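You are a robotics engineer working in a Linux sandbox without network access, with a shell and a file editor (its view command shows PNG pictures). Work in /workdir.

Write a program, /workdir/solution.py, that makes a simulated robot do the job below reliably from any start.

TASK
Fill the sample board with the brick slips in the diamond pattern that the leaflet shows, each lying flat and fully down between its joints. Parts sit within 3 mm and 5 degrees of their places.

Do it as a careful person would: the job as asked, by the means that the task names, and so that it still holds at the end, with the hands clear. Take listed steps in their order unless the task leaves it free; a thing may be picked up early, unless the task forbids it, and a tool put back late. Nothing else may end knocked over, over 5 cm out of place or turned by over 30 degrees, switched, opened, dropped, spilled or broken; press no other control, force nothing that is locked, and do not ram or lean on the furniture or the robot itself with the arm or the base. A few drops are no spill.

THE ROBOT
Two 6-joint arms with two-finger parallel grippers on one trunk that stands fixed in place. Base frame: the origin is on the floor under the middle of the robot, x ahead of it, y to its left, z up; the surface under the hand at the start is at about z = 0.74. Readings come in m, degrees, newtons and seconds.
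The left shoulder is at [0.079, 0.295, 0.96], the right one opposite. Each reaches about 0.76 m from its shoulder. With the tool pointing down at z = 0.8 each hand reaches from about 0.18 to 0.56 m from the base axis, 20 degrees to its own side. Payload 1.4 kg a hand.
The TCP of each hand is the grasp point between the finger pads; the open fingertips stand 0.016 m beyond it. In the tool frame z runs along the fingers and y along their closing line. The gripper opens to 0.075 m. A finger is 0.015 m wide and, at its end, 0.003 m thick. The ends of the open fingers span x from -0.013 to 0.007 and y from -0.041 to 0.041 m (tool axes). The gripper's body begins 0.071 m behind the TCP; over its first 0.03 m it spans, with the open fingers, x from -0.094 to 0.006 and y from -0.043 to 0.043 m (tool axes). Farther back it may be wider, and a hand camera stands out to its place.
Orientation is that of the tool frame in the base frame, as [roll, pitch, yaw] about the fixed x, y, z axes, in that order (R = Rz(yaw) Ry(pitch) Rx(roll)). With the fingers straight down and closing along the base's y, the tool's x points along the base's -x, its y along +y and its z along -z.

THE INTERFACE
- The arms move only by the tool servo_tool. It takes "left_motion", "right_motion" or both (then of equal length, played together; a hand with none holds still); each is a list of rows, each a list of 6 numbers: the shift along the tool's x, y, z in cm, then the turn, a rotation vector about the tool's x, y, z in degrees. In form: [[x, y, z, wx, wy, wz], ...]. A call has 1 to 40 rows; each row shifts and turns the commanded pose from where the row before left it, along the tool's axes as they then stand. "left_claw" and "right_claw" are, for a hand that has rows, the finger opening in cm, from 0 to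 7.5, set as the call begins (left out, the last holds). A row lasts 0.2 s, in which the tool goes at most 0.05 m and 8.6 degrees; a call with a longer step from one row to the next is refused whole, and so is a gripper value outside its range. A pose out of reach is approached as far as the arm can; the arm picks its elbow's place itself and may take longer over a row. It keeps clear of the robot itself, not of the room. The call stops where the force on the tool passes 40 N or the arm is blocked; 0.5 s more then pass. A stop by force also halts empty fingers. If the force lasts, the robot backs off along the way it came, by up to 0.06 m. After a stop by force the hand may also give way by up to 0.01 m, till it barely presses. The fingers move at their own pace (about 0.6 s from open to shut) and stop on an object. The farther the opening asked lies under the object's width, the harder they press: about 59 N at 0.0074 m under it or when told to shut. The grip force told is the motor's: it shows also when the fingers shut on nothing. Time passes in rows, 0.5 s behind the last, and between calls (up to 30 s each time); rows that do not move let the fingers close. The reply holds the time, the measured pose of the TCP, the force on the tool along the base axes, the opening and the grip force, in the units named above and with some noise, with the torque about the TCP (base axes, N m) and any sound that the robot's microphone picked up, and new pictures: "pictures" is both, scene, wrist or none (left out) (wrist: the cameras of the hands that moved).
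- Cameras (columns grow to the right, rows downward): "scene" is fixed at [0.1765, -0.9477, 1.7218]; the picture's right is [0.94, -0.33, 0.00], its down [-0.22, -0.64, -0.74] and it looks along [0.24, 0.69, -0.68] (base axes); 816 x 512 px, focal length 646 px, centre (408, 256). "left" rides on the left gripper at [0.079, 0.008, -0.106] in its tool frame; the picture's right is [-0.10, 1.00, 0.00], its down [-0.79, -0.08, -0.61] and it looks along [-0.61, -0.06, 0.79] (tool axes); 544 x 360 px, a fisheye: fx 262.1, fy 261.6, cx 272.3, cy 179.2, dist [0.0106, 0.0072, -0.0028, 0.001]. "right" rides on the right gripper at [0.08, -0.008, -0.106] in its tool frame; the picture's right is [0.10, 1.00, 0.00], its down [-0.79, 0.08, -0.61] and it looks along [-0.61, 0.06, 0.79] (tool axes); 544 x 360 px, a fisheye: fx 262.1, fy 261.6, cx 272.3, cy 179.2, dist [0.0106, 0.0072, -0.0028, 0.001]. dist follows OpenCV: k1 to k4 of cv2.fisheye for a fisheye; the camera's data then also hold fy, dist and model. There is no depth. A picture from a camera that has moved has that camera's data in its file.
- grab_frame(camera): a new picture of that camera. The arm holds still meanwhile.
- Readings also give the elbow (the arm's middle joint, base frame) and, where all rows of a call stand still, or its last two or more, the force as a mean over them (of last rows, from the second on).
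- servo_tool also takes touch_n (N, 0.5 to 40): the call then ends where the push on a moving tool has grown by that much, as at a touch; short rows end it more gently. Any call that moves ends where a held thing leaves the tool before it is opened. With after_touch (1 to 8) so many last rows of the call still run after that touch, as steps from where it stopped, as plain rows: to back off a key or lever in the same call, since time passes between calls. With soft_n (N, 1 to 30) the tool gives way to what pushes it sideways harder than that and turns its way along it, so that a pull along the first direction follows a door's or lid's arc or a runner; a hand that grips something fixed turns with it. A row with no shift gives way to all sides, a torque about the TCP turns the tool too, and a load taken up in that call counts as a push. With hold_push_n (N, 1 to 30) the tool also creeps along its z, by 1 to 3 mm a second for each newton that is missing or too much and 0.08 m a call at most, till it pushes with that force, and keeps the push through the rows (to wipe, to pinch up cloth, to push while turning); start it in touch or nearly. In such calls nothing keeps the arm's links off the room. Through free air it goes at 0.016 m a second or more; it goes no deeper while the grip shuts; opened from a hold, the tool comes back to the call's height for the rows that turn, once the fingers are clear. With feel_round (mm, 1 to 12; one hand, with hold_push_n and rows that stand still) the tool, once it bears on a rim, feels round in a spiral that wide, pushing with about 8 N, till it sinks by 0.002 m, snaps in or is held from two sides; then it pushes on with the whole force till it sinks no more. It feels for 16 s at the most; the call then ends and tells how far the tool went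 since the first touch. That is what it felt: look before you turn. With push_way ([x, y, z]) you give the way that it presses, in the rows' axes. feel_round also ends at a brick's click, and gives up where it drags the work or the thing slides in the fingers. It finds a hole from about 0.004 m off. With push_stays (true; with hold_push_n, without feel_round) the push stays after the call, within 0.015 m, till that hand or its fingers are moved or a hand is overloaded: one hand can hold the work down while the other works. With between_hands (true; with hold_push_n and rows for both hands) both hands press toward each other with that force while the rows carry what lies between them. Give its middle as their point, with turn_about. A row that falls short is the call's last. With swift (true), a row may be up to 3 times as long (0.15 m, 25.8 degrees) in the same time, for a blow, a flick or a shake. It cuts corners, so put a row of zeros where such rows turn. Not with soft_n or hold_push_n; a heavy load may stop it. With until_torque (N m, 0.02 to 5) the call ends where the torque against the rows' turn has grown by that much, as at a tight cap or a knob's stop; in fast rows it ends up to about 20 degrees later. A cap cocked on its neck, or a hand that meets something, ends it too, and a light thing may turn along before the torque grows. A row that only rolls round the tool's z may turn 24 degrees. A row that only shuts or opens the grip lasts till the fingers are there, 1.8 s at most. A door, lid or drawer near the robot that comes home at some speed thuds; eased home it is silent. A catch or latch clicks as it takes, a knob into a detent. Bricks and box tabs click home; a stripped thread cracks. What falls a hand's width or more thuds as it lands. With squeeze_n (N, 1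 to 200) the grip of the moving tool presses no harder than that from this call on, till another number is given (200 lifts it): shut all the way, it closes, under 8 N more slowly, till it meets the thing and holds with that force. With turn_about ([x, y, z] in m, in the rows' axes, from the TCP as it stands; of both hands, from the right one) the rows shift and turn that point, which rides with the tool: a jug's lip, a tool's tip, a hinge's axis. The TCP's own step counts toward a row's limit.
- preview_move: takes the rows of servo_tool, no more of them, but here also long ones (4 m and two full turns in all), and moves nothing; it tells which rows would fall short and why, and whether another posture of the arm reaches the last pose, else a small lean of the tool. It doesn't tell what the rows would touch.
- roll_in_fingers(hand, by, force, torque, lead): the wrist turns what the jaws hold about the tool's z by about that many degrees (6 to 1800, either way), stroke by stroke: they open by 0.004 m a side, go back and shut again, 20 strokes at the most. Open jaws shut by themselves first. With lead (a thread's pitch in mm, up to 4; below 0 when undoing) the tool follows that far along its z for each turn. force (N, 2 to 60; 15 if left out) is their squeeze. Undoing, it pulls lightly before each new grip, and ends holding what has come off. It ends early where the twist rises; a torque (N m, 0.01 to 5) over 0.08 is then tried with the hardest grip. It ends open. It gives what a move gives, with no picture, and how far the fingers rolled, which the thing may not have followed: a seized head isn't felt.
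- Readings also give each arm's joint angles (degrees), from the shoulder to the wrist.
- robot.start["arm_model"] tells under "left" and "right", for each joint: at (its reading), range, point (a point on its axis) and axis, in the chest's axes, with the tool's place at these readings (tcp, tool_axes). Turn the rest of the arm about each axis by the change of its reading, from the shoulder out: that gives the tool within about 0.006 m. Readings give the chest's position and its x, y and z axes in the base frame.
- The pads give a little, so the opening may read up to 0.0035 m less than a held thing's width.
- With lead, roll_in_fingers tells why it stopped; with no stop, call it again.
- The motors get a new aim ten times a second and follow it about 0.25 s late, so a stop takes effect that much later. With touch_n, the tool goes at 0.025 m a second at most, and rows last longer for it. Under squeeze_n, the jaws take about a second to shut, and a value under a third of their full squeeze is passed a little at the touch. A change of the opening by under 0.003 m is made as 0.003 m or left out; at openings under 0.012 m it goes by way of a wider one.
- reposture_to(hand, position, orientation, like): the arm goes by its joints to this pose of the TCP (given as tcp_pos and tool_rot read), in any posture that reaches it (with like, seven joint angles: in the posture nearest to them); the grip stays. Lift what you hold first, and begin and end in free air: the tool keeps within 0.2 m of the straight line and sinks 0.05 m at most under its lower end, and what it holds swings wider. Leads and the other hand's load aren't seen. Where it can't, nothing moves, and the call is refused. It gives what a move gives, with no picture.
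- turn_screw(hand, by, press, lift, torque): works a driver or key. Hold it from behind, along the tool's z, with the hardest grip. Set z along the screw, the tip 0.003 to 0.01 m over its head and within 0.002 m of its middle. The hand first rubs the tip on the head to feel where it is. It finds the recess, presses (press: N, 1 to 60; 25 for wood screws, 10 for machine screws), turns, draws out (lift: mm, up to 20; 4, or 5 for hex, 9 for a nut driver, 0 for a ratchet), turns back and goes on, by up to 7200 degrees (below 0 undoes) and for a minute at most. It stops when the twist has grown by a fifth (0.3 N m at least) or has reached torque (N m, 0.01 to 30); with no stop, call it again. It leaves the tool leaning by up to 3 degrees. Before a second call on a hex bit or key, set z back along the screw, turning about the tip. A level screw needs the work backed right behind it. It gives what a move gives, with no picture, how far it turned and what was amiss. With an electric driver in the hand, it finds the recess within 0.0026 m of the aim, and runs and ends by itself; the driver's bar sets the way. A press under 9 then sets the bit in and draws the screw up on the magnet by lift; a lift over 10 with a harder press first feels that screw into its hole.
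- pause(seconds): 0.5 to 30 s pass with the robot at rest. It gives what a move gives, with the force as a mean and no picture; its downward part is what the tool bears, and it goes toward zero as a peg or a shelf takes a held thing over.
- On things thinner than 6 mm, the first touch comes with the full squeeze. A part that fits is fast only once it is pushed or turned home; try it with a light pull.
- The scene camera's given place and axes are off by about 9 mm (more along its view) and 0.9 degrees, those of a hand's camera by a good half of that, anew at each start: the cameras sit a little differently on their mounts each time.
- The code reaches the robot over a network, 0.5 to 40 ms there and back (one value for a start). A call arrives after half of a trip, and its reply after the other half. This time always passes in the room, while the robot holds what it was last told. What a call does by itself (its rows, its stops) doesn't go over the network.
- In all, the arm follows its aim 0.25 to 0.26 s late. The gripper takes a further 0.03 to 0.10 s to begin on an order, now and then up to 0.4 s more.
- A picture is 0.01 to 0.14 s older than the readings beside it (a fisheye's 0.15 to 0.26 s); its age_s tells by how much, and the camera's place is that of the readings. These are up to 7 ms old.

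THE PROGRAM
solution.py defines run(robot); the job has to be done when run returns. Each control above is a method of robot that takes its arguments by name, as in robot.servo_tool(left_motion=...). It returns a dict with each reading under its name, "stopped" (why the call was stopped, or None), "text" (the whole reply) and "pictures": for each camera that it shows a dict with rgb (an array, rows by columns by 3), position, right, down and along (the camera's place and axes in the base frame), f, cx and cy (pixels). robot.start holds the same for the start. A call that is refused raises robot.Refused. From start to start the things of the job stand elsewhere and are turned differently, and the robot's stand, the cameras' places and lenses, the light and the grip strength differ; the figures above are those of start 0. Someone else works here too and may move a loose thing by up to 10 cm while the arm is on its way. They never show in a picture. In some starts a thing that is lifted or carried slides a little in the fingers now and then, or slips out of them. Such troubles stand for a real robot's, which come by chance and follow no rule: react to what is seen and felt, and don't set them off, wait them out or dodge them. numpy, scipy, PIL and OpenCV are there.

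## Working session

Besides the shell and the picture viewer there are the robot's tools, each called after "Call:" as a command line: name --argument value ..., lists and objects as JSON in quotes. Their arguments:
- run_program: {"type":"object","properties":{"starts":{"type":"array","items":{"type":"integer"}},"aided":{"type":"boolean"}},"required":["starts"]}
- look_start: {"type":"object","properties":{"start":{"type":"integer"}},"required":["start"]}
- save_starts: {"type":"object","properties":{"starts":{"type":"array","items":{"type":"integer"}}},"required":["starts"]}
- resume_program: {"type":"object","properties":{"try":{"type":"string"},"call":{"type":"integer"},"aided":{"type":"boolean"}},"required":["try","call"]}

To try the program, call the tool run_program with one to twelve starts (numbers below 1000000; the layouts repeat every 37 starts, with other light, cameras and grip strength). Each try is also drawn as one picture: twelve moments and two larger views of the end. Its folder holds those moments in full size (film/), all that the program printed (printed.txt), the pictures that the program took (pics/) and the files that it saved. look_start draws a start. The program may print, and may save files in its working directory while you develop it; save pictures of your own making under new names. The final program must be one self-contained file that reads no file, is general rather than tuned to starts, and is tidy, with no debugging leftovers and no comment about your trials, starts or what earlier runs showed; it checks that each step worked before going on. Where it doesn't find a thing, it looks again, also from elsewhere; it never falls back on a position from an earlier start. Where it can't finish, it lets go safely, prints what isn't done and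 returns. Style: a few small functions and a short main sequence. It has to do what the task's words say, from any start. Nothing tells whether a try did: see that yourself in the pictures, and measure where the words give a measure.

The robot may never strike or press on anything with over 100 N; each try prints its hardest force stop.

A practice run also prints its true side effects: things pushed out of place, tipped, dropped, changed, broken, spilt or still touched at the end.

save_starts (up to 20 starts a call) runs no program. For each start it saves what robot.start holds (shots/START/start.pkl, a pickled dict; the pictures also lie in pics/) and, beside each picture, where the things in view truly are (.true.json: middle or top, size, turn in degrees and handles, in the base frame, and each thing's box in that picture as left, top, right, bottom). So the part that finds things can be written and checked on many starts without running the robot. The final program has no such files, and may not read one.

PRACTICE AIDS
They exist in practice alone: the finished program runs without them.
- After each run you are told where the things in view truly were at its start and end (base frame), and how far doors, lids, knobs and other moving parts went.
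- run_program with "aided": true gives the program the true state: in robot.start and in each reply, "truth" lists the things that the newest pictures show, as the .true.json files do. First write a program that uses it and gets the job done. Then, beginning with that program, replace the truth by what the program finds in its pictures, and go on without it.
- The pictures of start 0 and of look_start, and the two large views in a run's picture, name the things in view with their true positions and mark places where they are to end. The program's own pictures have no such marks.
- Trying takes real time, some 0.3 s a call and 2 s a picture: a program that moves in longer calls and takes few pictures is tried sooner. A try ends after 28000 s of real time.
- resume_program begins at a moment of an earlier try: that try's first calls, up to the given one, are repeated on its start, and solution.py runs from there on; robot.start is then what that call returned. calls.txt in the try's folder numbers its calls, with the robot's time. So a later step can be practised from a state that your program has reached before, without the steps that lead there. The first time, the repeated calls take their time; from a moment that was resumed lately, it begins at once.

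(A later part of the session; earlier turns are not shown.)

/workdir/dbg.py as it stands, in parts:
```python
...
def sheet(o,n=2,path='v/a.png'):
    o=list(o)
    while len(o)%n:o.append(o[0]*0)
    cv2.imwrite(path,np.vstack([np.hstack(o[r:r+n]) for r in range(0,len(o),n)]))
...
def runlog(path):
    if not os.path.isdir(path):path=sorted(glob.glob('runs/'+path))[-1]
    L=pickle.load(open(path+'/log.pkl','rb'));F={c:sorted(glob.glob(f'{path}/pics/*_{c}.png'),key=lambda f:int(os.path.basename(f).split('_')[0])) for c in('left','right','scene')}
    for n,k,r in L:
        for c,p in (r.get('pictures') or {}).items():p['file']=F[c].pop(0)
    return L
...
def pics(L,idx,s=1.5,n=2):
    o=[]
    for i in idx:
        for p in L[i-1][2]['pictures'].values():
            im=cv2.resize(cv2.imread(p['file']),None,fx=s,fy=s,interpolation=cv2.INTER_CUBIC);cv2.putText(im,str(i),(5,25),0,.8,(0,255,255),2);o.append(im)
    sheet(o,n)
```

```bash
cd /workdir && cat exp/e3.py exp/rec.py dbg.py lay.py an15.py; cat exp/e4.py
```

```text
def down(p,yaw,lean=0,tilt=0): return frame(p,EZ*yaw*DEG)@frame(turn=EX*(180+tilt)*DEG)@frame(turn=EY*lean*DEG)
def grip(depth,lean=0,tilt=0): return down((0,0,.01-depth),0,lean,tilt)@frame((-.001,0,-TIP))
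def look(a,PK,loose,held=None):
    v=a.view();g=None
    if held:
        cam=a.camera();f=fit_slip(v,cam,Slip(held.kind,a.hand()@held.pose),doubt_of((4,2,3),(3,4,2)));g=a.mount@f.pose
        trace('held',support(f),len(f.found),m6(invert(held.pose)@g));v.cover([apply(f.pose,corners(SIZE[held.kind]))])
    F=fit_board(v,invert(a.camera()),a.board_doubt(),PK,loose);trace('board',support(F),len(F.found),m6(a.camera()@F.pose))
    if support(F)>.65 and len(F.found)>80:a.learn(F)
    return v,g
def run(robot):
    PK=leaflet_pockets();A=[Arm(robot,s) for s in('left','right')]
    for a in A:a.reposture([.3,a.sign*.42,.92],[180,0,a.sign*100])
    for a in A:
        sg=a.sign
        a.travel(down([-.02,sg*.04,.16],sg*90),.1,look=True)
        ok=a.fit_fingers(View(a.reply['pictures'][a.side]));v=a.view();a.balance=table_tint(v)
        F=max([fit_board(v,g,doubt_of(6,2.5),PK,[]) for g in board_guesses(v,a.camera(),PK)[:3]],key=lambda f:f.found.sum());a.learn(F);trace('first',ok,support(F))
        for P in(down([-.08,sg*.03,.1],180),down([0,sg*.16,.1],sg*100)):a.travel(P,.07,look=True);look(a,PK,[])
        a.travel(down([.0,sg*.36,.17],sg*100),.08,look=True);v,_=look(a,PK,[])
        loose=find_slips(v,colour_maps(v,a.balance),a.camera())
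        for s in loose:trace(s.kind,m6(a.board()@s.pose))
        def aligned(s):
            return s if sg*s.pose[1,0]>0 else Slip(s.kind,s.pose@frame(turn=EZ*np.pi))
        def refit(s):
            v,_=look(a,PK,loose);f=fit_slip(v,a.camera(),s,doubt_of((5,5,3),(1,1,3)));trace('refit',support(f),len(f.found),m6(invert(s.pose)@a.camera()@f.pose));return Slip(s.kind,a.camera()@f.pose)
        mine=sorted([aligned(s) for s in loose if sg*s.pose[1,3]>.15 and s.kind!='half' and abs(s.pose[0,3])<.1 and abs(s.pose[1,0])>.9],key=lambda s:abs(s.pose[1,3]))
        for s in mine[:2]:
            pk=min([p for p in PK if p.kind==s.kind and not p.filled],key=lambda p:np.linalg.norm(p.middle-(-.02,sg*.1,0)))
            G=grip(.011);a.travel(shifted(s.pose@G,EZ*.05),.03,look=True,claw=.064);s=refit(s)
            a.go(shifted(s.pose@G,EZ*.018),.0015);a.go(s.pose@G,.002,2,step=.01);a.claw(0);trace('width',a.opening,a.reply[a.side+'_grip_force'])
            held=Slip(s.kind,invert(a.hand())@s.pose);a.go(shifted(s.pose@G,EZ*.06),step=.02)
            seat=aligned(Slip(s.kind,pk.seat)).pose
            a.travel(shifted(seat@invert(held.pose),EZ*.035),.03,apply(held.pose,corners(FULL)),look=True)
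            for hgt in(.013,None):
                v,g=look(a,PK,loose,held);held=Slip(s.kind,g);trace('off',m6(invert(seat)@a.hand()@g))
                if hgt:a.go(shifted(seat@invert(g),EZ*.022),.002,3,step=.01);a.go(shifted(seat@invert(g),EZ*hgt),.001,3,step=.005);a.servo(STILL,True)
            a.go(shifted(seat@invert(g),EZ*.012),.0007,4)
            a.go(shifted(seat@invert(g),-EZ*.002),step=.004,free=False,look=True)
            v,g=look(a,PK,loose,held);trace('down',m6(invert(seat)@a.hand()@g))
            a.claw(.056);a.go(shifted(a.hand(),EZ*.05),step=.01,look=True);pk.filled=True
            v,_=look(a,PK,loose);f=fit_slip(v,a.camera(),Slip(s.kind,seat),doubt_of(2,2),floor=.002);trace('SEATED',support(f),len(f.found),m6(invert(seat)@a.camera()@f.pose))
        s=[s for s in loose if sg*s.pose[1,3]>.15 and s.kind=='half'][0]
        for w,lean,press in((0,0,.008),(.025,15,.016)):
            P=lambda d:shifted(down(s.pose[:3,3]+(0,0,.01),180,lean)@frame((-.001,0,-TIP)),d)
            a.travel(P((0,0,.04)),.03,claw=w,look=True);s=refit(s);a.go(P((0,0,.004)),.001)
            for z in(.002,0,-.002,-press):a.go(P((0,0,z)),step=.004,free=False)
            a.go(P((0,sg*.02,-press)),step=.004,free=False);a.go(P((0,sg*.02,.04)),step=.01,look=True);s0=s
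            v,_=look(a,PK,loose);s=min(find_slips(v,colour_maps(v,a.balance),a.camera()) or [s],key=lambda t:np.linalg.norm(t.pose[:3,3]-s0.pose[:3,3]));trace('slid',m6(s.pose)-m6(s0.pose))
        if sg<0:
            P=lambda d:shifted(down((0,0,0),180)@frame((-.001,0,-TIP)),d)
            a.travel(P((0,0,.04)),.03,claw=0,look=True);look(a,PK,loose);a.go(P((0,0,.004)),.001)
            for z in(.002,0,-.002,-.006):a.go(P((0,0,z)),step=.004,free=False)
            a.go(P((0,0,.03)));P=lambda d:shifted(down((0,0.0,0),180)@frame((-.001,0,-TIP)),d)
            a.go(P((-.06,.055,.03)),.002);a.go(P((-.06,.055,-.005)),.002);a.go(P((-.06,-.03,-.005)),step=.005,free=False,look=True);look(a,PK,loose);a.go(shifted(a.hand(),(0,.005,.04)))
        a.travel(down([-.1,sg*.4,.16],sg*100),.05)

import pickle as _pk
np.set_printoptions(precision=1,suppress=True,linewidth=200,sign=' ')
_T=[];_LOG=[]
def m6(T):
    t=twist(T);return np.r_[t[:3]*1e3,t[3:]/DEG]
def trace(*a):
    _T.append('%3d '%len(_LOG)+' '.join('%.3f'%x if isinstance(x,float) else str(x) for x in a))
class _Rec:
    def __init__(s,r):s._r=r;s.start=r.start;s.Refused=r.Refused;_LOG.append(('start',{},s._slim(r.start)))
    def _slim(s,r):
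        r=dict(r);r['pictures']={c:{k:v for k,v in p.items() if k!='rgb'} for c,p in (r.get('pictures') or {}).items()};return r
    def __getattr__(s,n):
        def f(**k):
            try:r=getattr(s._r,n)(**k)
            except s._r.Refused as e:_LOG.append((n,k,{'refused':str(e)}));raise
            _LOG.append((n,k,s._slim(r)));return r
        return f
_run=run
def run(robot):
    import time;t0=time.process_time()
    try:_run(_Rec(robot))
    finally:
        trace('cpu',time.process_time()-t0)
        _pk.dump(_LOG,open('log.pkl','wb'));open('trace.txt','w').write('\n'.join(_T)+'\n')
import pickle,cv2,numpy as np
from lib import *
np.set_printoptions(precision=2,suppress=True,linewidth=170)
def load(i): return pickle.load(open(f'/workdir/shots/{i}/start.pkl','rb'))
def canvas(view,s=2,gamma=.8):
    im=(255*(view.lens['rgb'][...,::-1]/255.)**gamma).astype(np.uint8)
    im[cv2.morphologyEx(view.usable.astype(np.uint8),cv2.MORPH_GRADIENT,np.ones((2,2)))>0]=(255,128,0)
    return cv2.resize(im,None,fx=s,fy=s,interpolation=cv2.INTER_CUBIC)
def dots(im,view,fit,s=2,col=(0,255,0)):
    for u,ok in zip((view.project(apply(fit.pose,fit.edges.points))+.5)*s-.5,fit.found):
        cv2.circle(im,(int(round(u[0])),int(round(u[1]))),1,col if ok else(255,0,255),-1)
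    return im
def sheet(o,n=2,path='v/a.png'):
    o=list(o)
    while len(o)%n:o.append(o[0]*0)
    cv2.imwrite(path,np.vstack([np.hstack(o[r:r+n]) for r in range(0,len(o),n)]))
def m6(T):
    t=twist(T);return np.r_[t[:3]*1e3,t[3:]/DEG]
COL={'red':(0,255,255),'half':(255,255,0),'yellow':(255,0,0),'grey':(0,255,0)}
def boxes(im,view,camera,slips,s=2):
    for sl in slips:
        P=corners(SIZE[sl.kind])[[1,3,7,5,1]];P=np.vstack([np.linspace(a,b,6) for a,b in zip(P,P[1:])])
        u=(view.project(apply(invert(camera)@sl.pose,P))+.5)*s-.5
        cv2.polylines(im,[np.rint(u*8).astype(np.int32)],False,COL[sl.kind],1,cv2.LINE_AA,3)
    return im
import glob,json,os
def runlog(path):
    if not os.path.isdir(path):path=sorted(glob.glob('runs/'+path))[-1]
    L=pickle.load(open(path+'/log.pkl','rb'));F={c:sorted(glob.glob(f'{path}/pics/*_{c}.png'),key=lambda f:int(os.path.basename(f).split('_')[0])) for c in('left','right','scene')}
    for n,k,r in L:
        for c,p in (r.get('pictures') or {}).items():p['file']=F[c].pop(0)
    return L
def rgb(p):
    p=dict(p);p['rgb']=cv2.imread(p['file'])[...,::-1].copy();return p
def pics(L,idx,s=1.5,n=2):
    o=[]
    for i in idx:
        for p in L[i-1][2]['pictures'].values():
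            im=cv2.resize(cv2.imread(p['file']),None,fx=s,fy=s,interpolation=cv2.INTER_CUBIC);cv2.putText(im,str(i),(5,25),0,.8,(0,255,255),2);o.append(im)
    sheet(o,n)
import json,pickle,numpy as np
import cv2
def things(i):
    T={}
    for c in ['scene','left','right']:
        d=json.load(open(f'/workdir/shots/{i}/pics/000_{c}.true.json'))
        for t in d['things']: T[tuple(t['centre'])]=t
    return list(T.values())
if __name__=='__main__':
  ims=[]
  for i in range(20):
    T=things(i)
    s=pickle.load(open(f'shots/{i}/start.pkl','rb'))
    d=[min(np.hypot(t['centre'][0]-.06,t['centre'][1]-y) for y in(.3,-.3)) for t in T]
    print(i,len(T),np.round(sorted(d),2), s['chest position'], {t['centre'][2] for t in T}, s['arm_model']['left']['point'][0],{tuple(t['size']) for t in T})
    im=np.full((400,600,3),230,np.uint8)
    P=lambda x,y:(int(300-y*500),int(400-x*500))
    for t in T:
        c=np.array(t['centre'][:2]);a=np.radians(t['yaw']);u=np.array([np.cos(a),np.sin(a)]);v=np.array([-u[1],u[0]])
        pts=[P(*(c+u*t['size'][0]/2*p+v*t['size'][1]/2*q)) for p,q in[(1,1),(1,-1),(-1,-1),(-1,1)]]
        cv2.fillPoly(im,[np.array(pts)],{'r':(0,0,200),'y':(0,200,230),'g':(70,70,70)}[t['name'][0]])
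    for y in(.3,-.3):
        cv2.circle(im,P(.06,y),int(.535*500),(255,0,0),1);cv2.circle(im,P(.06,y),3,(255,0,0),1)
    cv2.putText(im,str(i),(10,20),0,.7,(0,0,0))
    ims.append(cv2.resize(im,None,fx=.75,fy=.75,interpolation=cv2.INTER_AREA))
  cv2.imwrite('v/a.png',np.vstack([np.hstack(ims[r*4:r*4+4]) for r in range(5)]))
from dbg import *
import sys
def joints(path,side):
    L=runlog(path);K=Chain(L[0][2],side);out=[];C=None;aim=K.zero;q=K.zero
    for i,(n,k,r) in enumerate(L):
        if n=='reposture_to' and k['hand']==side:C=read_pose({'_tcp_pos':k['position'],'_tool_rot':k['orientation']},'')
        elif n=='servo_tool' and side+'_motion' in k:
            for row in k[side+'_motion']:C=C@twisted(np.array(row)*np.repeat([.01,DEG],3))
        else:continue
        q2=K.solve(read_pose(r,side),np.radians(r[side+'_joint angles'])[JOINTS])
        if r['stopped']:C=read_pose(r,side)
        a2=K.solve(C,q2);out.append((i+1,(a2-aim)/DEG,(q2-q)/DEG,(a2-q2)/DEG,q2/DEG));aim,q=a2,q2
    return out
if __name__=='__main__':
  np.set_printoptions(precision=2,floatmode='fixed',sign=' ',formatter={'float':lambda x:'%6.2f'%x})
  for path,side,rng in(('008*','left',range(29,47)),('008*','right',list(range(56,62))+list(range(88,97))),('007*','left',range(8,27))):
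    for i,da,dq,lag,q in joints(path,side):
        if i in rng:print(i,'daim',da[:5],'dq',dq[:5],'lag',lag[:5])
    print()

def down(p,yaw,lean=0,tilt=0): return frame(p,EZ*yaw*DEG)@frame(turn=EX*(180+tilt)*DEG)@frame(turn=EY*lean*DEG)
def grip(depth,lean=0,tilt=0): return down((0,0,.01-depth),0,lean,tilt)@frame((-.001,0,-TIP))
def look(a,PK,loose,held=None):
    v=a.view();g=None
    if held:
        cam=a.camera();f=fit_slip(v,cam,Slip(held.kind,a.hand()@held.pose),doubt_of((4,2,3),(3,4,2)));g=a.mount@f.pose
        trace('held',support(f),len(f.found),m6(invert(held.pose)@g));v.cover([apply(f.pose,corners(SIZE[held.kind]))])
    F=fit_board(v,invert(a.camera()),a.board_doubt(),PK,loose);trace('board',support(F),len(F.found),m6(a.camera()@F.pose))
    if support(F)>.65 and len(F.found)>80:a.learn(F)
    return v,g
def run(robot):
    PK=leaflet_pockets();A=[Arm(robot,s) for s in('left','right')]
    for a in A:a.reposture([.3,a.sign*.42,.92],[180,0,a.sign*100])
    for a in A:
        sg=a.sign
        a.travel(down([-.02,sg*.04,.16],sg*90),.1,look=True)
        ok=a.fit_fingers(View(a.reply['pictures'][a.side]));v=a.view();a.balance=table_tint(v)
        F=max([fit_board(v,g,doubt_of(6,2.5),PK,[]) for g in board_guesses(v,a.camera(),PK)[:3]],key=lambda f:f.found.sum());a.learn(F);trace('first',ok,support(F))
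        for P in(down([-.08,sg*.03,.1],180),down([0,sg*.16,.1],sg*100)):a.travel(P,.07,look=True);look(a,PK,[])
        a.travel(down([.0,sg*.36,.17],sg*100),.08,look=True);v,_=look(a,PK,[])
        loose=find_slips(v,colour_maps(v,a.balance),a.camera())
        for s in loose:trace(s.kind,m6(a.board()@s.pose))
        def aligned(s):
            return s if sg*s.pose[1,0]>0 else Slip(s.kind,s.pose@frame(turn=EZ*np.pi))
        def refit(s):
            v,_=look(a,PK,loose);f=fit_slip(v,a.camera(),s,doubt_of((5,5,3),(1,1,3)));trace('refit',support(f),len(f.found),m6(invert(s.pose)@a.camera()@f.pose));return Slip(s.kind,a.camera()@f.pose)
        mine=sorted([aligned(s) for s in loose if sg*s.pose[1,3]>.15 and s.pose[0,3]<.1],key=lambda s:s.pose[0,3])
        for s,(w,yaw,lean,tilt,press) in zip(mine,((0,180,15,0,.03),(.03,180,0,0,.02),(0,sg*100,0,sg*20,.03),(0,180,-15,0,.045)) if sg>0 else ((0,180,0,0,.015),(.03,180,25,0,.03),(.03,sg*100,0,0,.03),(0,180,0,0,.05))):
            trace('TEST',s.kind,w,yaw,lean,tilt,press)
            P=lambda d:shifted(down(s.pose[:3,3]+(0,0,.01),yaw,lean,tilt)@frame((-.001,0,-TIP)),d)
            a.travel(P((0,0,.05)),.03,claw=w,look=True);s=refit(s);a.go(P((0,0,.008)),.001)
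            for z in(0,-press):a.go(P((0,0,z)),step=.004,free=False)
            a.go(P((0,sg*.04,-press)),step=.004,free=False,look=True);a.go(shifted(a.hand(),EZ*.05),step=.01,look=True,claw=.075);s0=s
            v,_=look(a,PK,loose);s=min(find_slips(v,colour_maps(v,a.balance),a.camera()) or [s],key=lambda t:np.linalg.norm(t.pose[:3,3]-s0.pose[:3,3]));trace('slid',m6(s.pose)-m6(s0.pose))
        P=lambda d:shifted(down((0,0,0),180)@frame((-.001,0,-TIP)),d)
        a.travel(P((0,0,.03)),.03,claw=0,look=True);look(a,PK,loose);a.go(P((0,0,.008)),.001)
        for z in(.005,.002,0,-.002,-.006):a.go(P((0,0,z)),step=.004,free=False)
        a.go(P((0,0,.03)))
        if sg<0:
            a.go(P((-.06,.055,.03)),.002);a.go(P((-.06,.055,-.002)),.002);a.go(P((-.06,-.035,-.002)),step=.005,free=False,look=True);look(a,PK,loose);a.go(shifted(a.hand(),(0,.008,.04)),look=True);look(a,PK,loose)
        a.travel(down([-.1,sg*.4,.16],sg*100),.05)
```

View /workdir/start0/pics/000_scene.png

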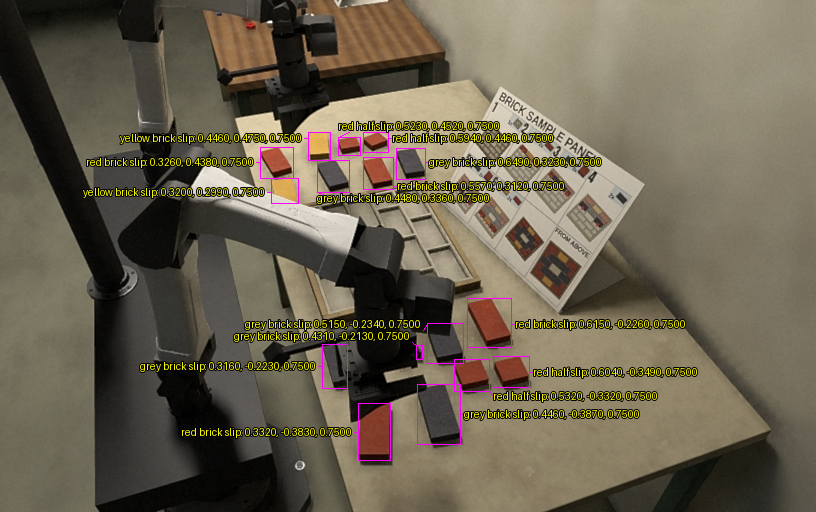

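```bash
cd /workdir && python lay.py >/dev/null; ls runs/007_start4 runs/007_start4/pics | head -40; cat runs/007_start4/trace.txt | head -90
```

```text
runs/007_start4:
calls.txt
film
film.png
log.pkl
pics
printed.txt
solution.py
trace.txt

runs/007_start4/pics:
000_left.json
000_left.png
000_right.json
000_right.png
000_scene.json
000_scene.png
003_left.json
003_left.png
005_left.json
005_left.png
007_left.json
007_left.png
008_left.json
008_left.png
010_left.json
010_left.png
020_left.json
020_left.png
028_left.json
028_left.png
034_left.json
034_left.png
037_left.json
037_left.png
038_left.json
038_left.png
046_left.json
046_left.png
052_left.json
  4 first True 0.984
  5 board 0.866 335 [-0.2  0.5 -0.2 -0.4  0.3  0.3]
  6 board 0.956 204 [-4.1  3.1 -1.6  0.4 -0.3 -0.2]
  7 board 0.876 113 [-0.9  0.7 -1.2  0.6  0.   0. ]
  7 half [ 470.7  402.   748.5    0.4    0.2   97. ]
  7 red [ 469.3  251.5  747.9    0.5    0.2  113.1]
  7 grey [ 374.9  263.2  748.2    0.5    0.1   97. ]
  7 yellow [ 291.4  260.3  748.6    0.2    0.2   90.5]
  7 half [ 553.   393.5  747.9    0.3    0.3  100.8]
  7 half [ 299.5  416.2  749.5    0.3    0.1   84.6]
  7 yellow [ 388.7  435.1  749.5    0.3    0.2   77.4]
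  7 grey [ 566.4  261.3  747.6    0.3    0.4   78.7]
  8 board 0.836 116 [-1.3 -2.1 -1.1  0.1 -0.2 -0.2]
  8 refit 1.000 92 [-0.1 -0.  -0.9  0.2  0.2  0. ]
  9   go [-1.9  0.9 -1.5 -0.2  0.2 -0.2] [-0.4, 0.1, 1.1]
 10   go [-1.4 -0.1 -0.8  0.2  0.2  0.3] [-1.9, 0.2, -0.5]
 11   go [ 0.3  0.7  0.4  0.  -0.2  0.1] [1.8, -0.4, -1.1]
 12   go [-1.6 -0.4 -0.2 -0.3  0.3 -0.4] [-1.9, -0.3, 0.9]
 13   go [-0.5 -0.5 -0.4  0.   0.1  0.1] [-1.7, 1.6, 0.8]
 14 width 0.050 56.800
 15   go [-1.7  0.1 -7.7  0.1  0.8 -0.1] [-0.2, 0.2, -3.2]
 16 held 0.957 70 [ 0.2 -0.1 -0.   0.2  0.2 -0. ]
 16 board 0.830 306 [ 0.6  1.5  0.6  0.3  0.2  0.1]
 16 off [-2.1  0.5 35.3  0.2  1.1 -0.3]
 17   go [-1.3 -1.7 -2.  -0.5  0.4  0.1] [0.6, 0.0, -1.5]
 18   go [-0.2 -0.5 -1.  -0.1  0.  -0.3] [0.1, -0.4, -2.6]
 19   go [-0.4  0.3 -0.9  0.2 -0.1 -0.1] [0.0, 0.6, -1.9]
 20   go [-0.9  0.  -0.8 -0.1  0.2 -0. ] [0.4, 0.3, -3.3]
 21   go [ 0.1 -0.6 -0.3 -0.1 -0.1 -0. ] [0.8, -0.2, -2.9]
 22 held 0.943 70 [-0.   0.  -0.  -0.1  0.  -0.1]
 22 board 0.813 283 [ 0.3  0.4  0.2  0.   0.   0.1]
 22 off [-0.8 -0.  12.5 -0.2  0.1 -0.2]
 23   go [-0.8  0.9 -0.8  0.4  0.3 -0.1] [-1.8, 1.5, -2.2]
 24   go [ 0.4 -1.3  0.8 -0.2 -0.1 -0.1] [1.4, -0.9, -3.0]
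 25   go [ 0.3 -0.6 -0.2 -0.1 -0.1  0. ] [-0.3, 1.0, -1.4]
 26   go [ 0.2 -0.2  0.1 -0.  -0.1  0. ] [-0.2, -0.4, -1.4]
 27   go [ 0.5 -0.   5.   0.1 -0.1  0.1] [-1.3, 0.2, 2.6]
 27 held 0.788 66 [ 3.   0.9  6.1 -1.  -4.6  0.6]
 27 board 0.752 270 [ 0.4  1.1 -0.2 -0.   0.1  0.1]
 27 down [ 2.2  0.7  9.1 -1.2 -4.7  0.6]
 29   go [-0.7  1.2  2.  -0.1 -0.1 -0. ] [-0.1, 0.0, -0.9]
 29 board 0.813 363 [-0.9 -1.   0.7 -0.1  0.4 -0.1]
 29 SEATED 0.921 76 [ 4.1 -0.4  4.   0.7 -0.6 -0.2]
 30 board 0.618 34 [-0.2  1.1 -2.4  0.2 -0.2 -0.2]
 30 refit 0.978 92 [ 0.5  0.  -3.1  0.2  0.   0.5]
 31   go [ 2.7  1.3  2.4  0.1 -0.1 -0.1] [1.6, -0.5, 0.3]
 32   go [-0.3 -0.2  0.3  0.2  0.1 -0.2] [-0.3, 1.0, 0.5]
 33   go [-0.3  0.3  0.5 -0.2 -0.1  0.1] [-1.1, -0.4, 0.8]
 34 width 0.050 56.300
 35   go [-1.6  0.1 -3.2  0.   0.3 -0.1] [0.5, 0.2, -3.0]
 36 STOPPED stopped in row 8 (left hand): the held thing left the tool; the commanded pose is now the measured one
 36 held 0.304 69 [ 7.5  0.5  1.4 -0.1  2.4 -2.9]
 36 board 0.942 206 [-0.3 -1.  -1.   0.  -0.2 -0.4]
 36 off [ 83.8   9.4  44.9   0.2   2.6   0.8]
 37   go [ 1.   0.   3.1 -0.2 -0.2 -0.1] [-3.0, 2.1, 0.6]
 38   go [-0.2  0.2 -1.   0.3 -0.4  0.1] [1.2, -0.1, 0.7]
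 39   go [-0.7  0.9 -2.1  0.3 -0.1  0.2] [1.2, 0.2, 0.1]
 40   go [-0.3  0.7 -0.4  0.2  0.1  0. ] [0.2, -0.2, -0.4]
 41 held 0.865 52 [ 7.6  3.1 -5.6 -1.7  0.8  0.3]
 41 board 0.777 377 [ 0.6  0.8  2.3 -0.4 -0.1  0.3]
 41 off [ 7.5  3.4  5.5 -1.5  0.4  0. ]
 42   go [ 1.5  0.1  0.5 -0.  -0.3 -0.1] [-2.3, 2.1, 0.4]
 43   go [-1.  -0.2 -0.5 -0.   0.1  0.2] [-0.7, 0.8, 0.2]
 44   go [-0.6  0.5 -0.7  0.4  0.3  0. ] [-1.7, 0.8, 0.7]
 45   go [-0.3 -0.4  0.6 -0.2  0.  -0.1] [2.6, -2.4, -0.8]
 46   go [ 0.   0.4  0.6  0.1 -0.1  0. ] [-0.1, 0.2, 1.0]
 46 held 1.000 58 [ 2.   1.  -2.  -0.7  0.3 -0.1]
 46 board 0.779 389 [-0.7  0.1 -0.5  0.   0.  -0.1]
 46 down [ 2.2  0.4 -2.9 -0.8  0.3 -0. ]
 48   go [-1.6  1.7 -1.4  0.5  0.2  0. ] [-0.4, 0.6, -1.2]
 48 board 0.846 345 [ 0.   0.7  0.2  0.2 -0.2  0.2]
 48 SEATED 0.909 66 [ 1.7 -0.1  3.9 -0.7  4.6  0.7]
 49 board 0.727 66 [ 0.  -0.7 -1.3  0.3  0.5 -0.1]
 49 refit 1.000 58 [-1.4 -0.7 -3.3 -0.5  0.1  0.4]
 50   go [ 1.6 -0.2  2.4 -0.  -0.1 -0.2] [0.1, -0.3, -0.2]
 51   go [-1.   0.4 -1.3  0.1  0.1  0. ] [1.4, 0.2, 1.0]
 52   go [-1.7 -0.9  0.3 -0.1  0.4  0.3] [-2.4, -0.9, 1.0]
 53   go [-0.   0.   0.2 -0.   0.1  0.1] [-2.4, 0.0, 0.1]
 54   go [ 1.   0.4  1.3 -0.  -0.2 -0.1] [-0.8, -0.5, 1.2]
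 55   go [ 1.3  0.7  2.4  0.2 -0.3  0. ] [-1.3, -0.9, 0.7]
 56   go [ 1.8  0.2  4.1  0.2 -0.4  0. ] [0.9, 1.0, 2.7]
 57   go [ 1.7  0.7  9.7  0.2 -0.5  0. ] [4.1, 0.2, 6.7]
 58   go [ 1.8 -8.6  9.8 -1.3 -0.6 -0.1] [-2.2, -1.9, 3.0]
 59   go [-1.6 -1.5 -3.1 -0.2  0.3  0. ] [0.5, 0.1, -1.3]
 59 board 0.712 52 [-0.1 -0.1 -1.2  0.4  0.3 -0. ]
 59 slid [-0.6  2.8  2.2  0.3  0.1 -0.3]
 59 cpu 6.659
```

View /workdir/v/a.png

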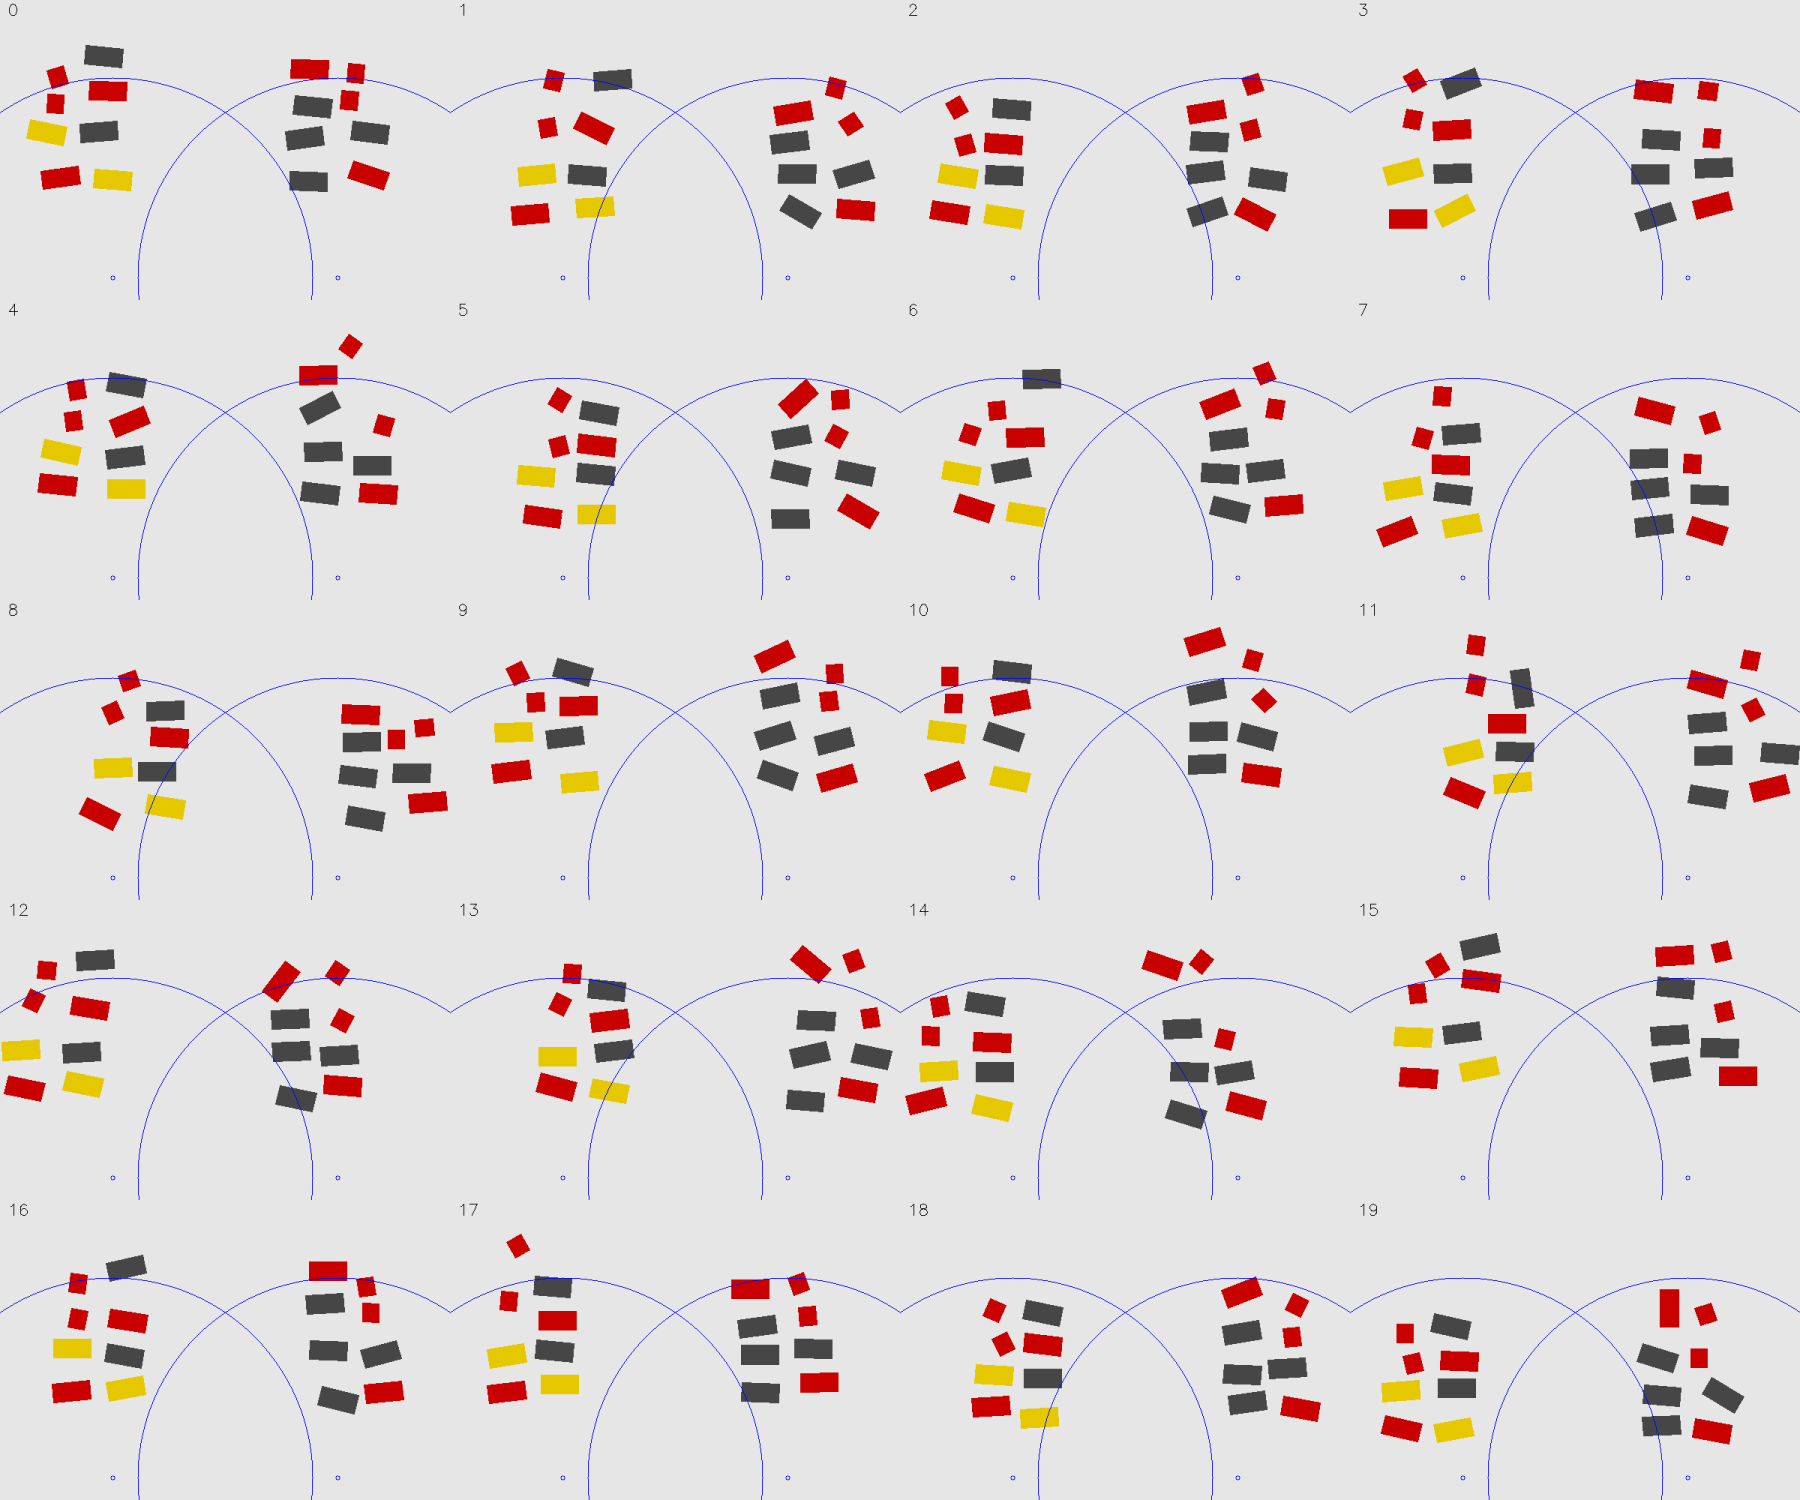

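```bash
cd /workdir && cat > t.py <<'E'
from dbg import *
L=runlog('007*')
pics(L,[8,22,29,48],s=1.7)
print(L[35][2]['text'][:900])
print(L[0][2]['arm_model']['left'])
E
python t.py
```

```text
t: 70.9
left_tcp_pos: [0.4188, 0.1814, 0.8221]
left_tool_rot: [178.8, -0.5, 91.2]
left_ft_force: [0.0, -0.3, 0.2]
left_ft_torque: [0.02, 0.0, -0.02]
left_grip_width: 0.0
left_grip_force: 28.7
left_joint angles: [24.7, 34.0, 0.0, 97.4, 47.8, 91.0, -64.0]
left_elbow: [0.2121, 0.23, 1.1791]
right_tcp_pos: [0.3001, -0.4215, 0.9195]
right_tool_rot: [179.6, -0.4, -100.2]
right_ft_force: [1.1, -0.3, -0.5]
right_ft_torque: [-0.01, -0.03, 0.0]
right_grip_width: 0.075
right_grip_force: 0.1
right_joint angles: [-17.2, -0.6, 0.0, 119.1, 61.8, 90.5, -96.9]
right_elbow: [0.0767, -0.3051, 1.2241]
left joints allow a turn about the tool's z of: [50.0, -190.0]
chest position: [-0.0001, -0.0001, 0.9602]
chest axes: [[1.0, 0.0, 0.0], [0.0, 1.0, 0.0], [0.0, 0.0, 1.0]]
stopped in row 8 (left hand): the held thing left the tool; the commanded pose is now the measured one
{'at': [20.7, 19.98, 0.0, 85.5, 74.4, 89.61, 20.65], 'range': [[-148.0, 173.0], [-88.0, 118.0], [0.0, 0.0], [2.0, 175.0], [-88.0, 88.0], [2.0, 178.0], [-118.0, 118.0]], 'point': [[0.06, 0.3, -0.0409], [0.0787, 0.2929, 0.0], [0.0787, 0.2929, 0.0], [0.1631, 0.261, 0.2481], [0.3989, 0.1719, 0.2405], [0.436, 0.1579, 0.1666], [0.3991, 0.1716, 0.1312]], 'axis': [[0.0, 0.0, -1.0], [0.3535, 0.9355, 0.0], [0.0, 0.0, 0.0], [0.3535, 0.9355, 0.0], [0.3535, 0.9355, 0.0], [0.9355, -0.3535, 0.0021], [0.0004, 0.007, 1.0]], 'slides': [False, False, False, False, False, False, False], 'tcp': [0.355, 0.1707, 0.0003], 'tool_axes': [[-1.0, 0.0008, 0.0004], [0.0008, 1.0, -0.007], [-0.0004, -0.007, -1.0]]}
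```

View /workdir/v/a.png

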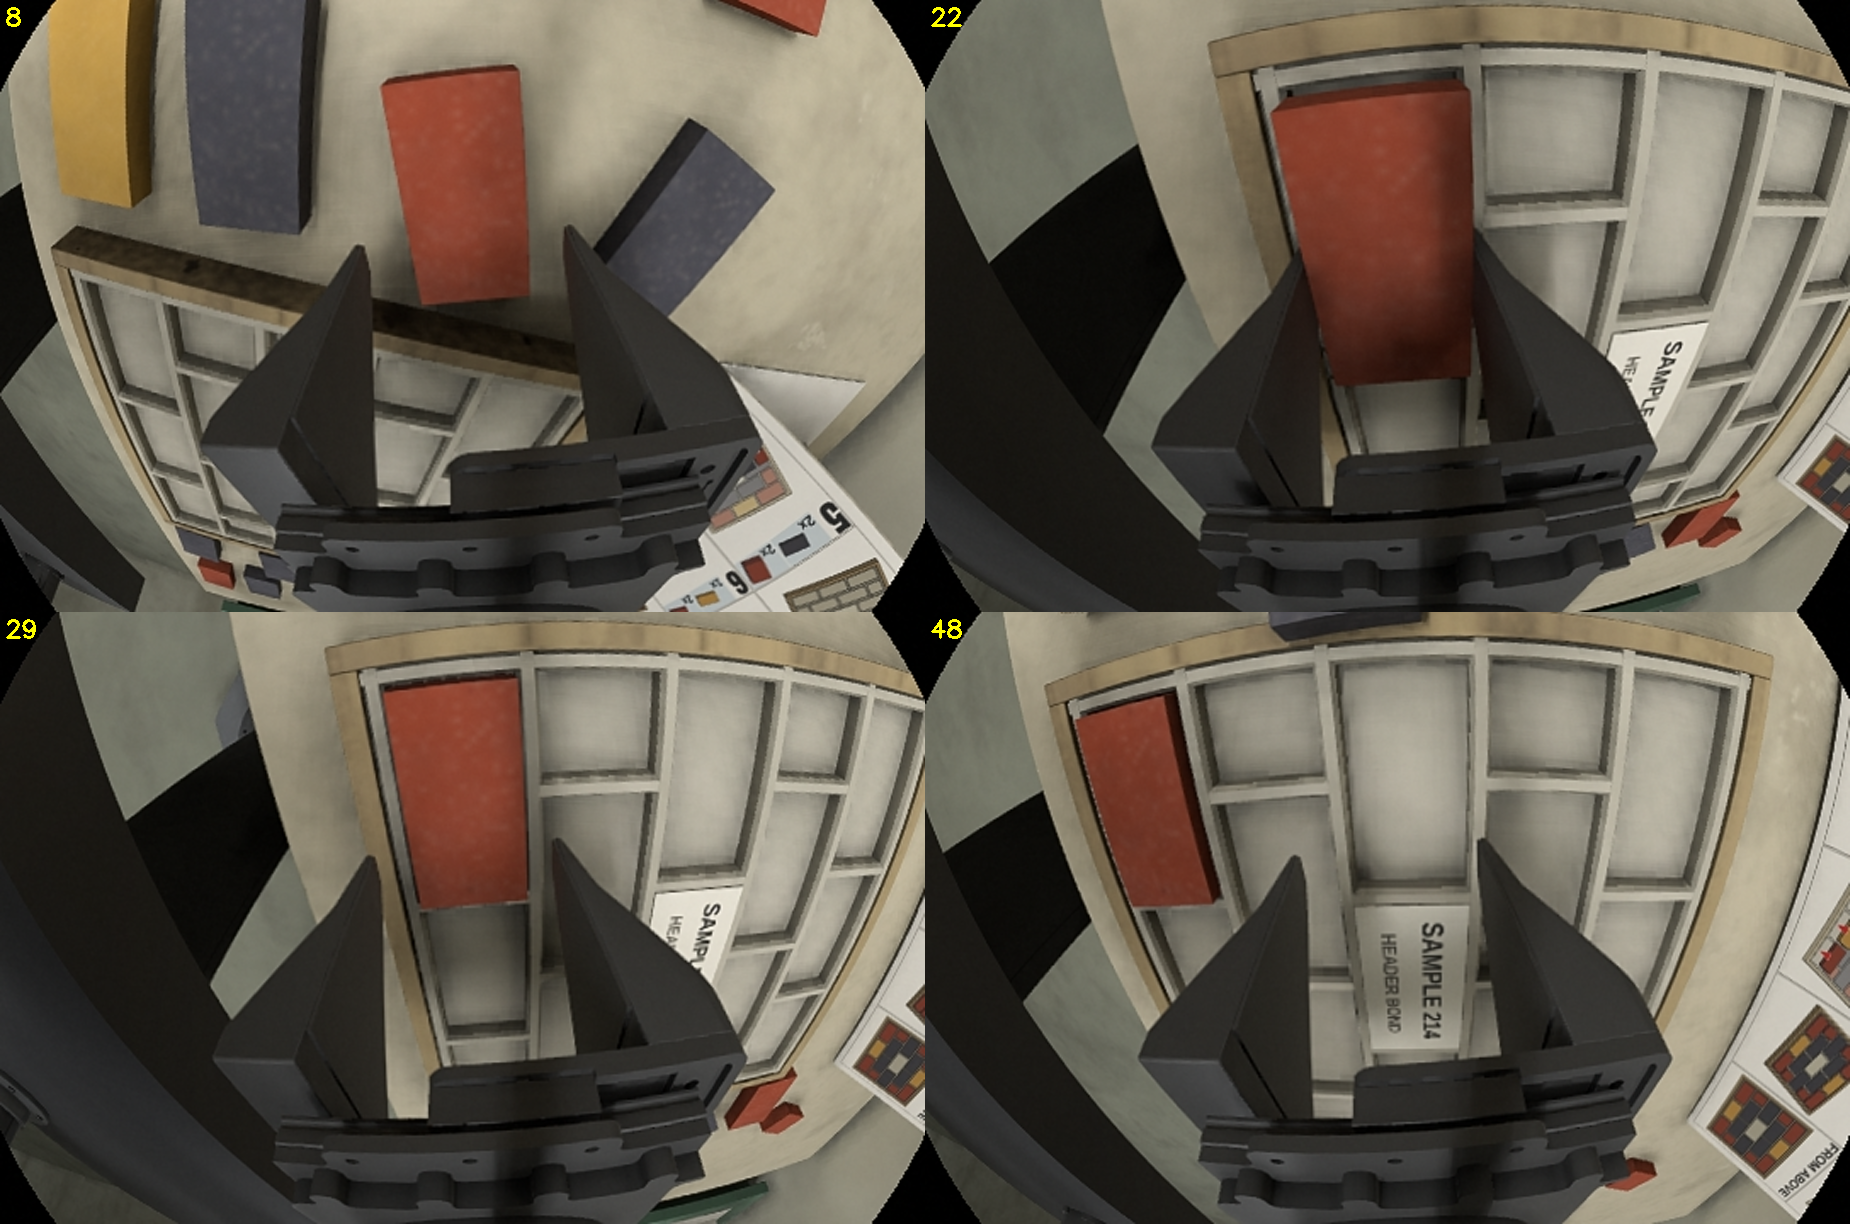

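```bash
cd /workdir && cat > t.py <<'E'
from dbg import *
o=[cv2.resize(cv2.imread(f'shots/{i}/pics/000_scene.png')[60:460,180:780],None,fx=.62,fy=.62,interpolation=cv2.INTER_AREA) for i in range(20)]
sheet(o,5)
E
python t.py; cat runs/007_start4/printed.txt | head; ls runs/*/ | head -60; sed -n 1,6p runs/007_start4/calls.txt | cut -c1-200
```

```text
Traceback (most recent call last):
  File "solution.py", line 783, in run
    try:_run(_Rec(robot))
        ~~~~^^^^^^^^^^^^^
  File "solution.py", line 751, in run
    a.travel(P((0,0,.04)),.03,claw=w,look=True);s=refit(s);a.go(P((0,0,.004)),.001)
runs/002_start1/:
pics

runs/003_start0/:
calls.txt
film
film.png
log.pkl
pics
printed.txt
solution.py

runs/004_start10/:
calls.txt
film
film.png
log.pkl
pics
printed.txt
solution.py

runs/004_start17/:
calls.txt
film
film.png
log.pkl
pics
printed.txt
solution.py

runs/004_start19/:
calls.txt
film
film.png
log.pkl
pics
printed.txt
solution.py

runs/005_start3/:
calls.txt
film
film.png
log.pkl
pics
printed.txt
solution.py

runs/006_start19/:
calls.txt
film
film.png
log.pkl
pics
printed.txt
solution.py

runs/007_start4/:
calls.txt
film
1 1.5 s reposture_to
2 3.1 s reposture_to
3 7.6 s servo_tool
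4 14.4 s servo_tool
5 18.7 s servo_tool
6 22.2 s servo_tool
```

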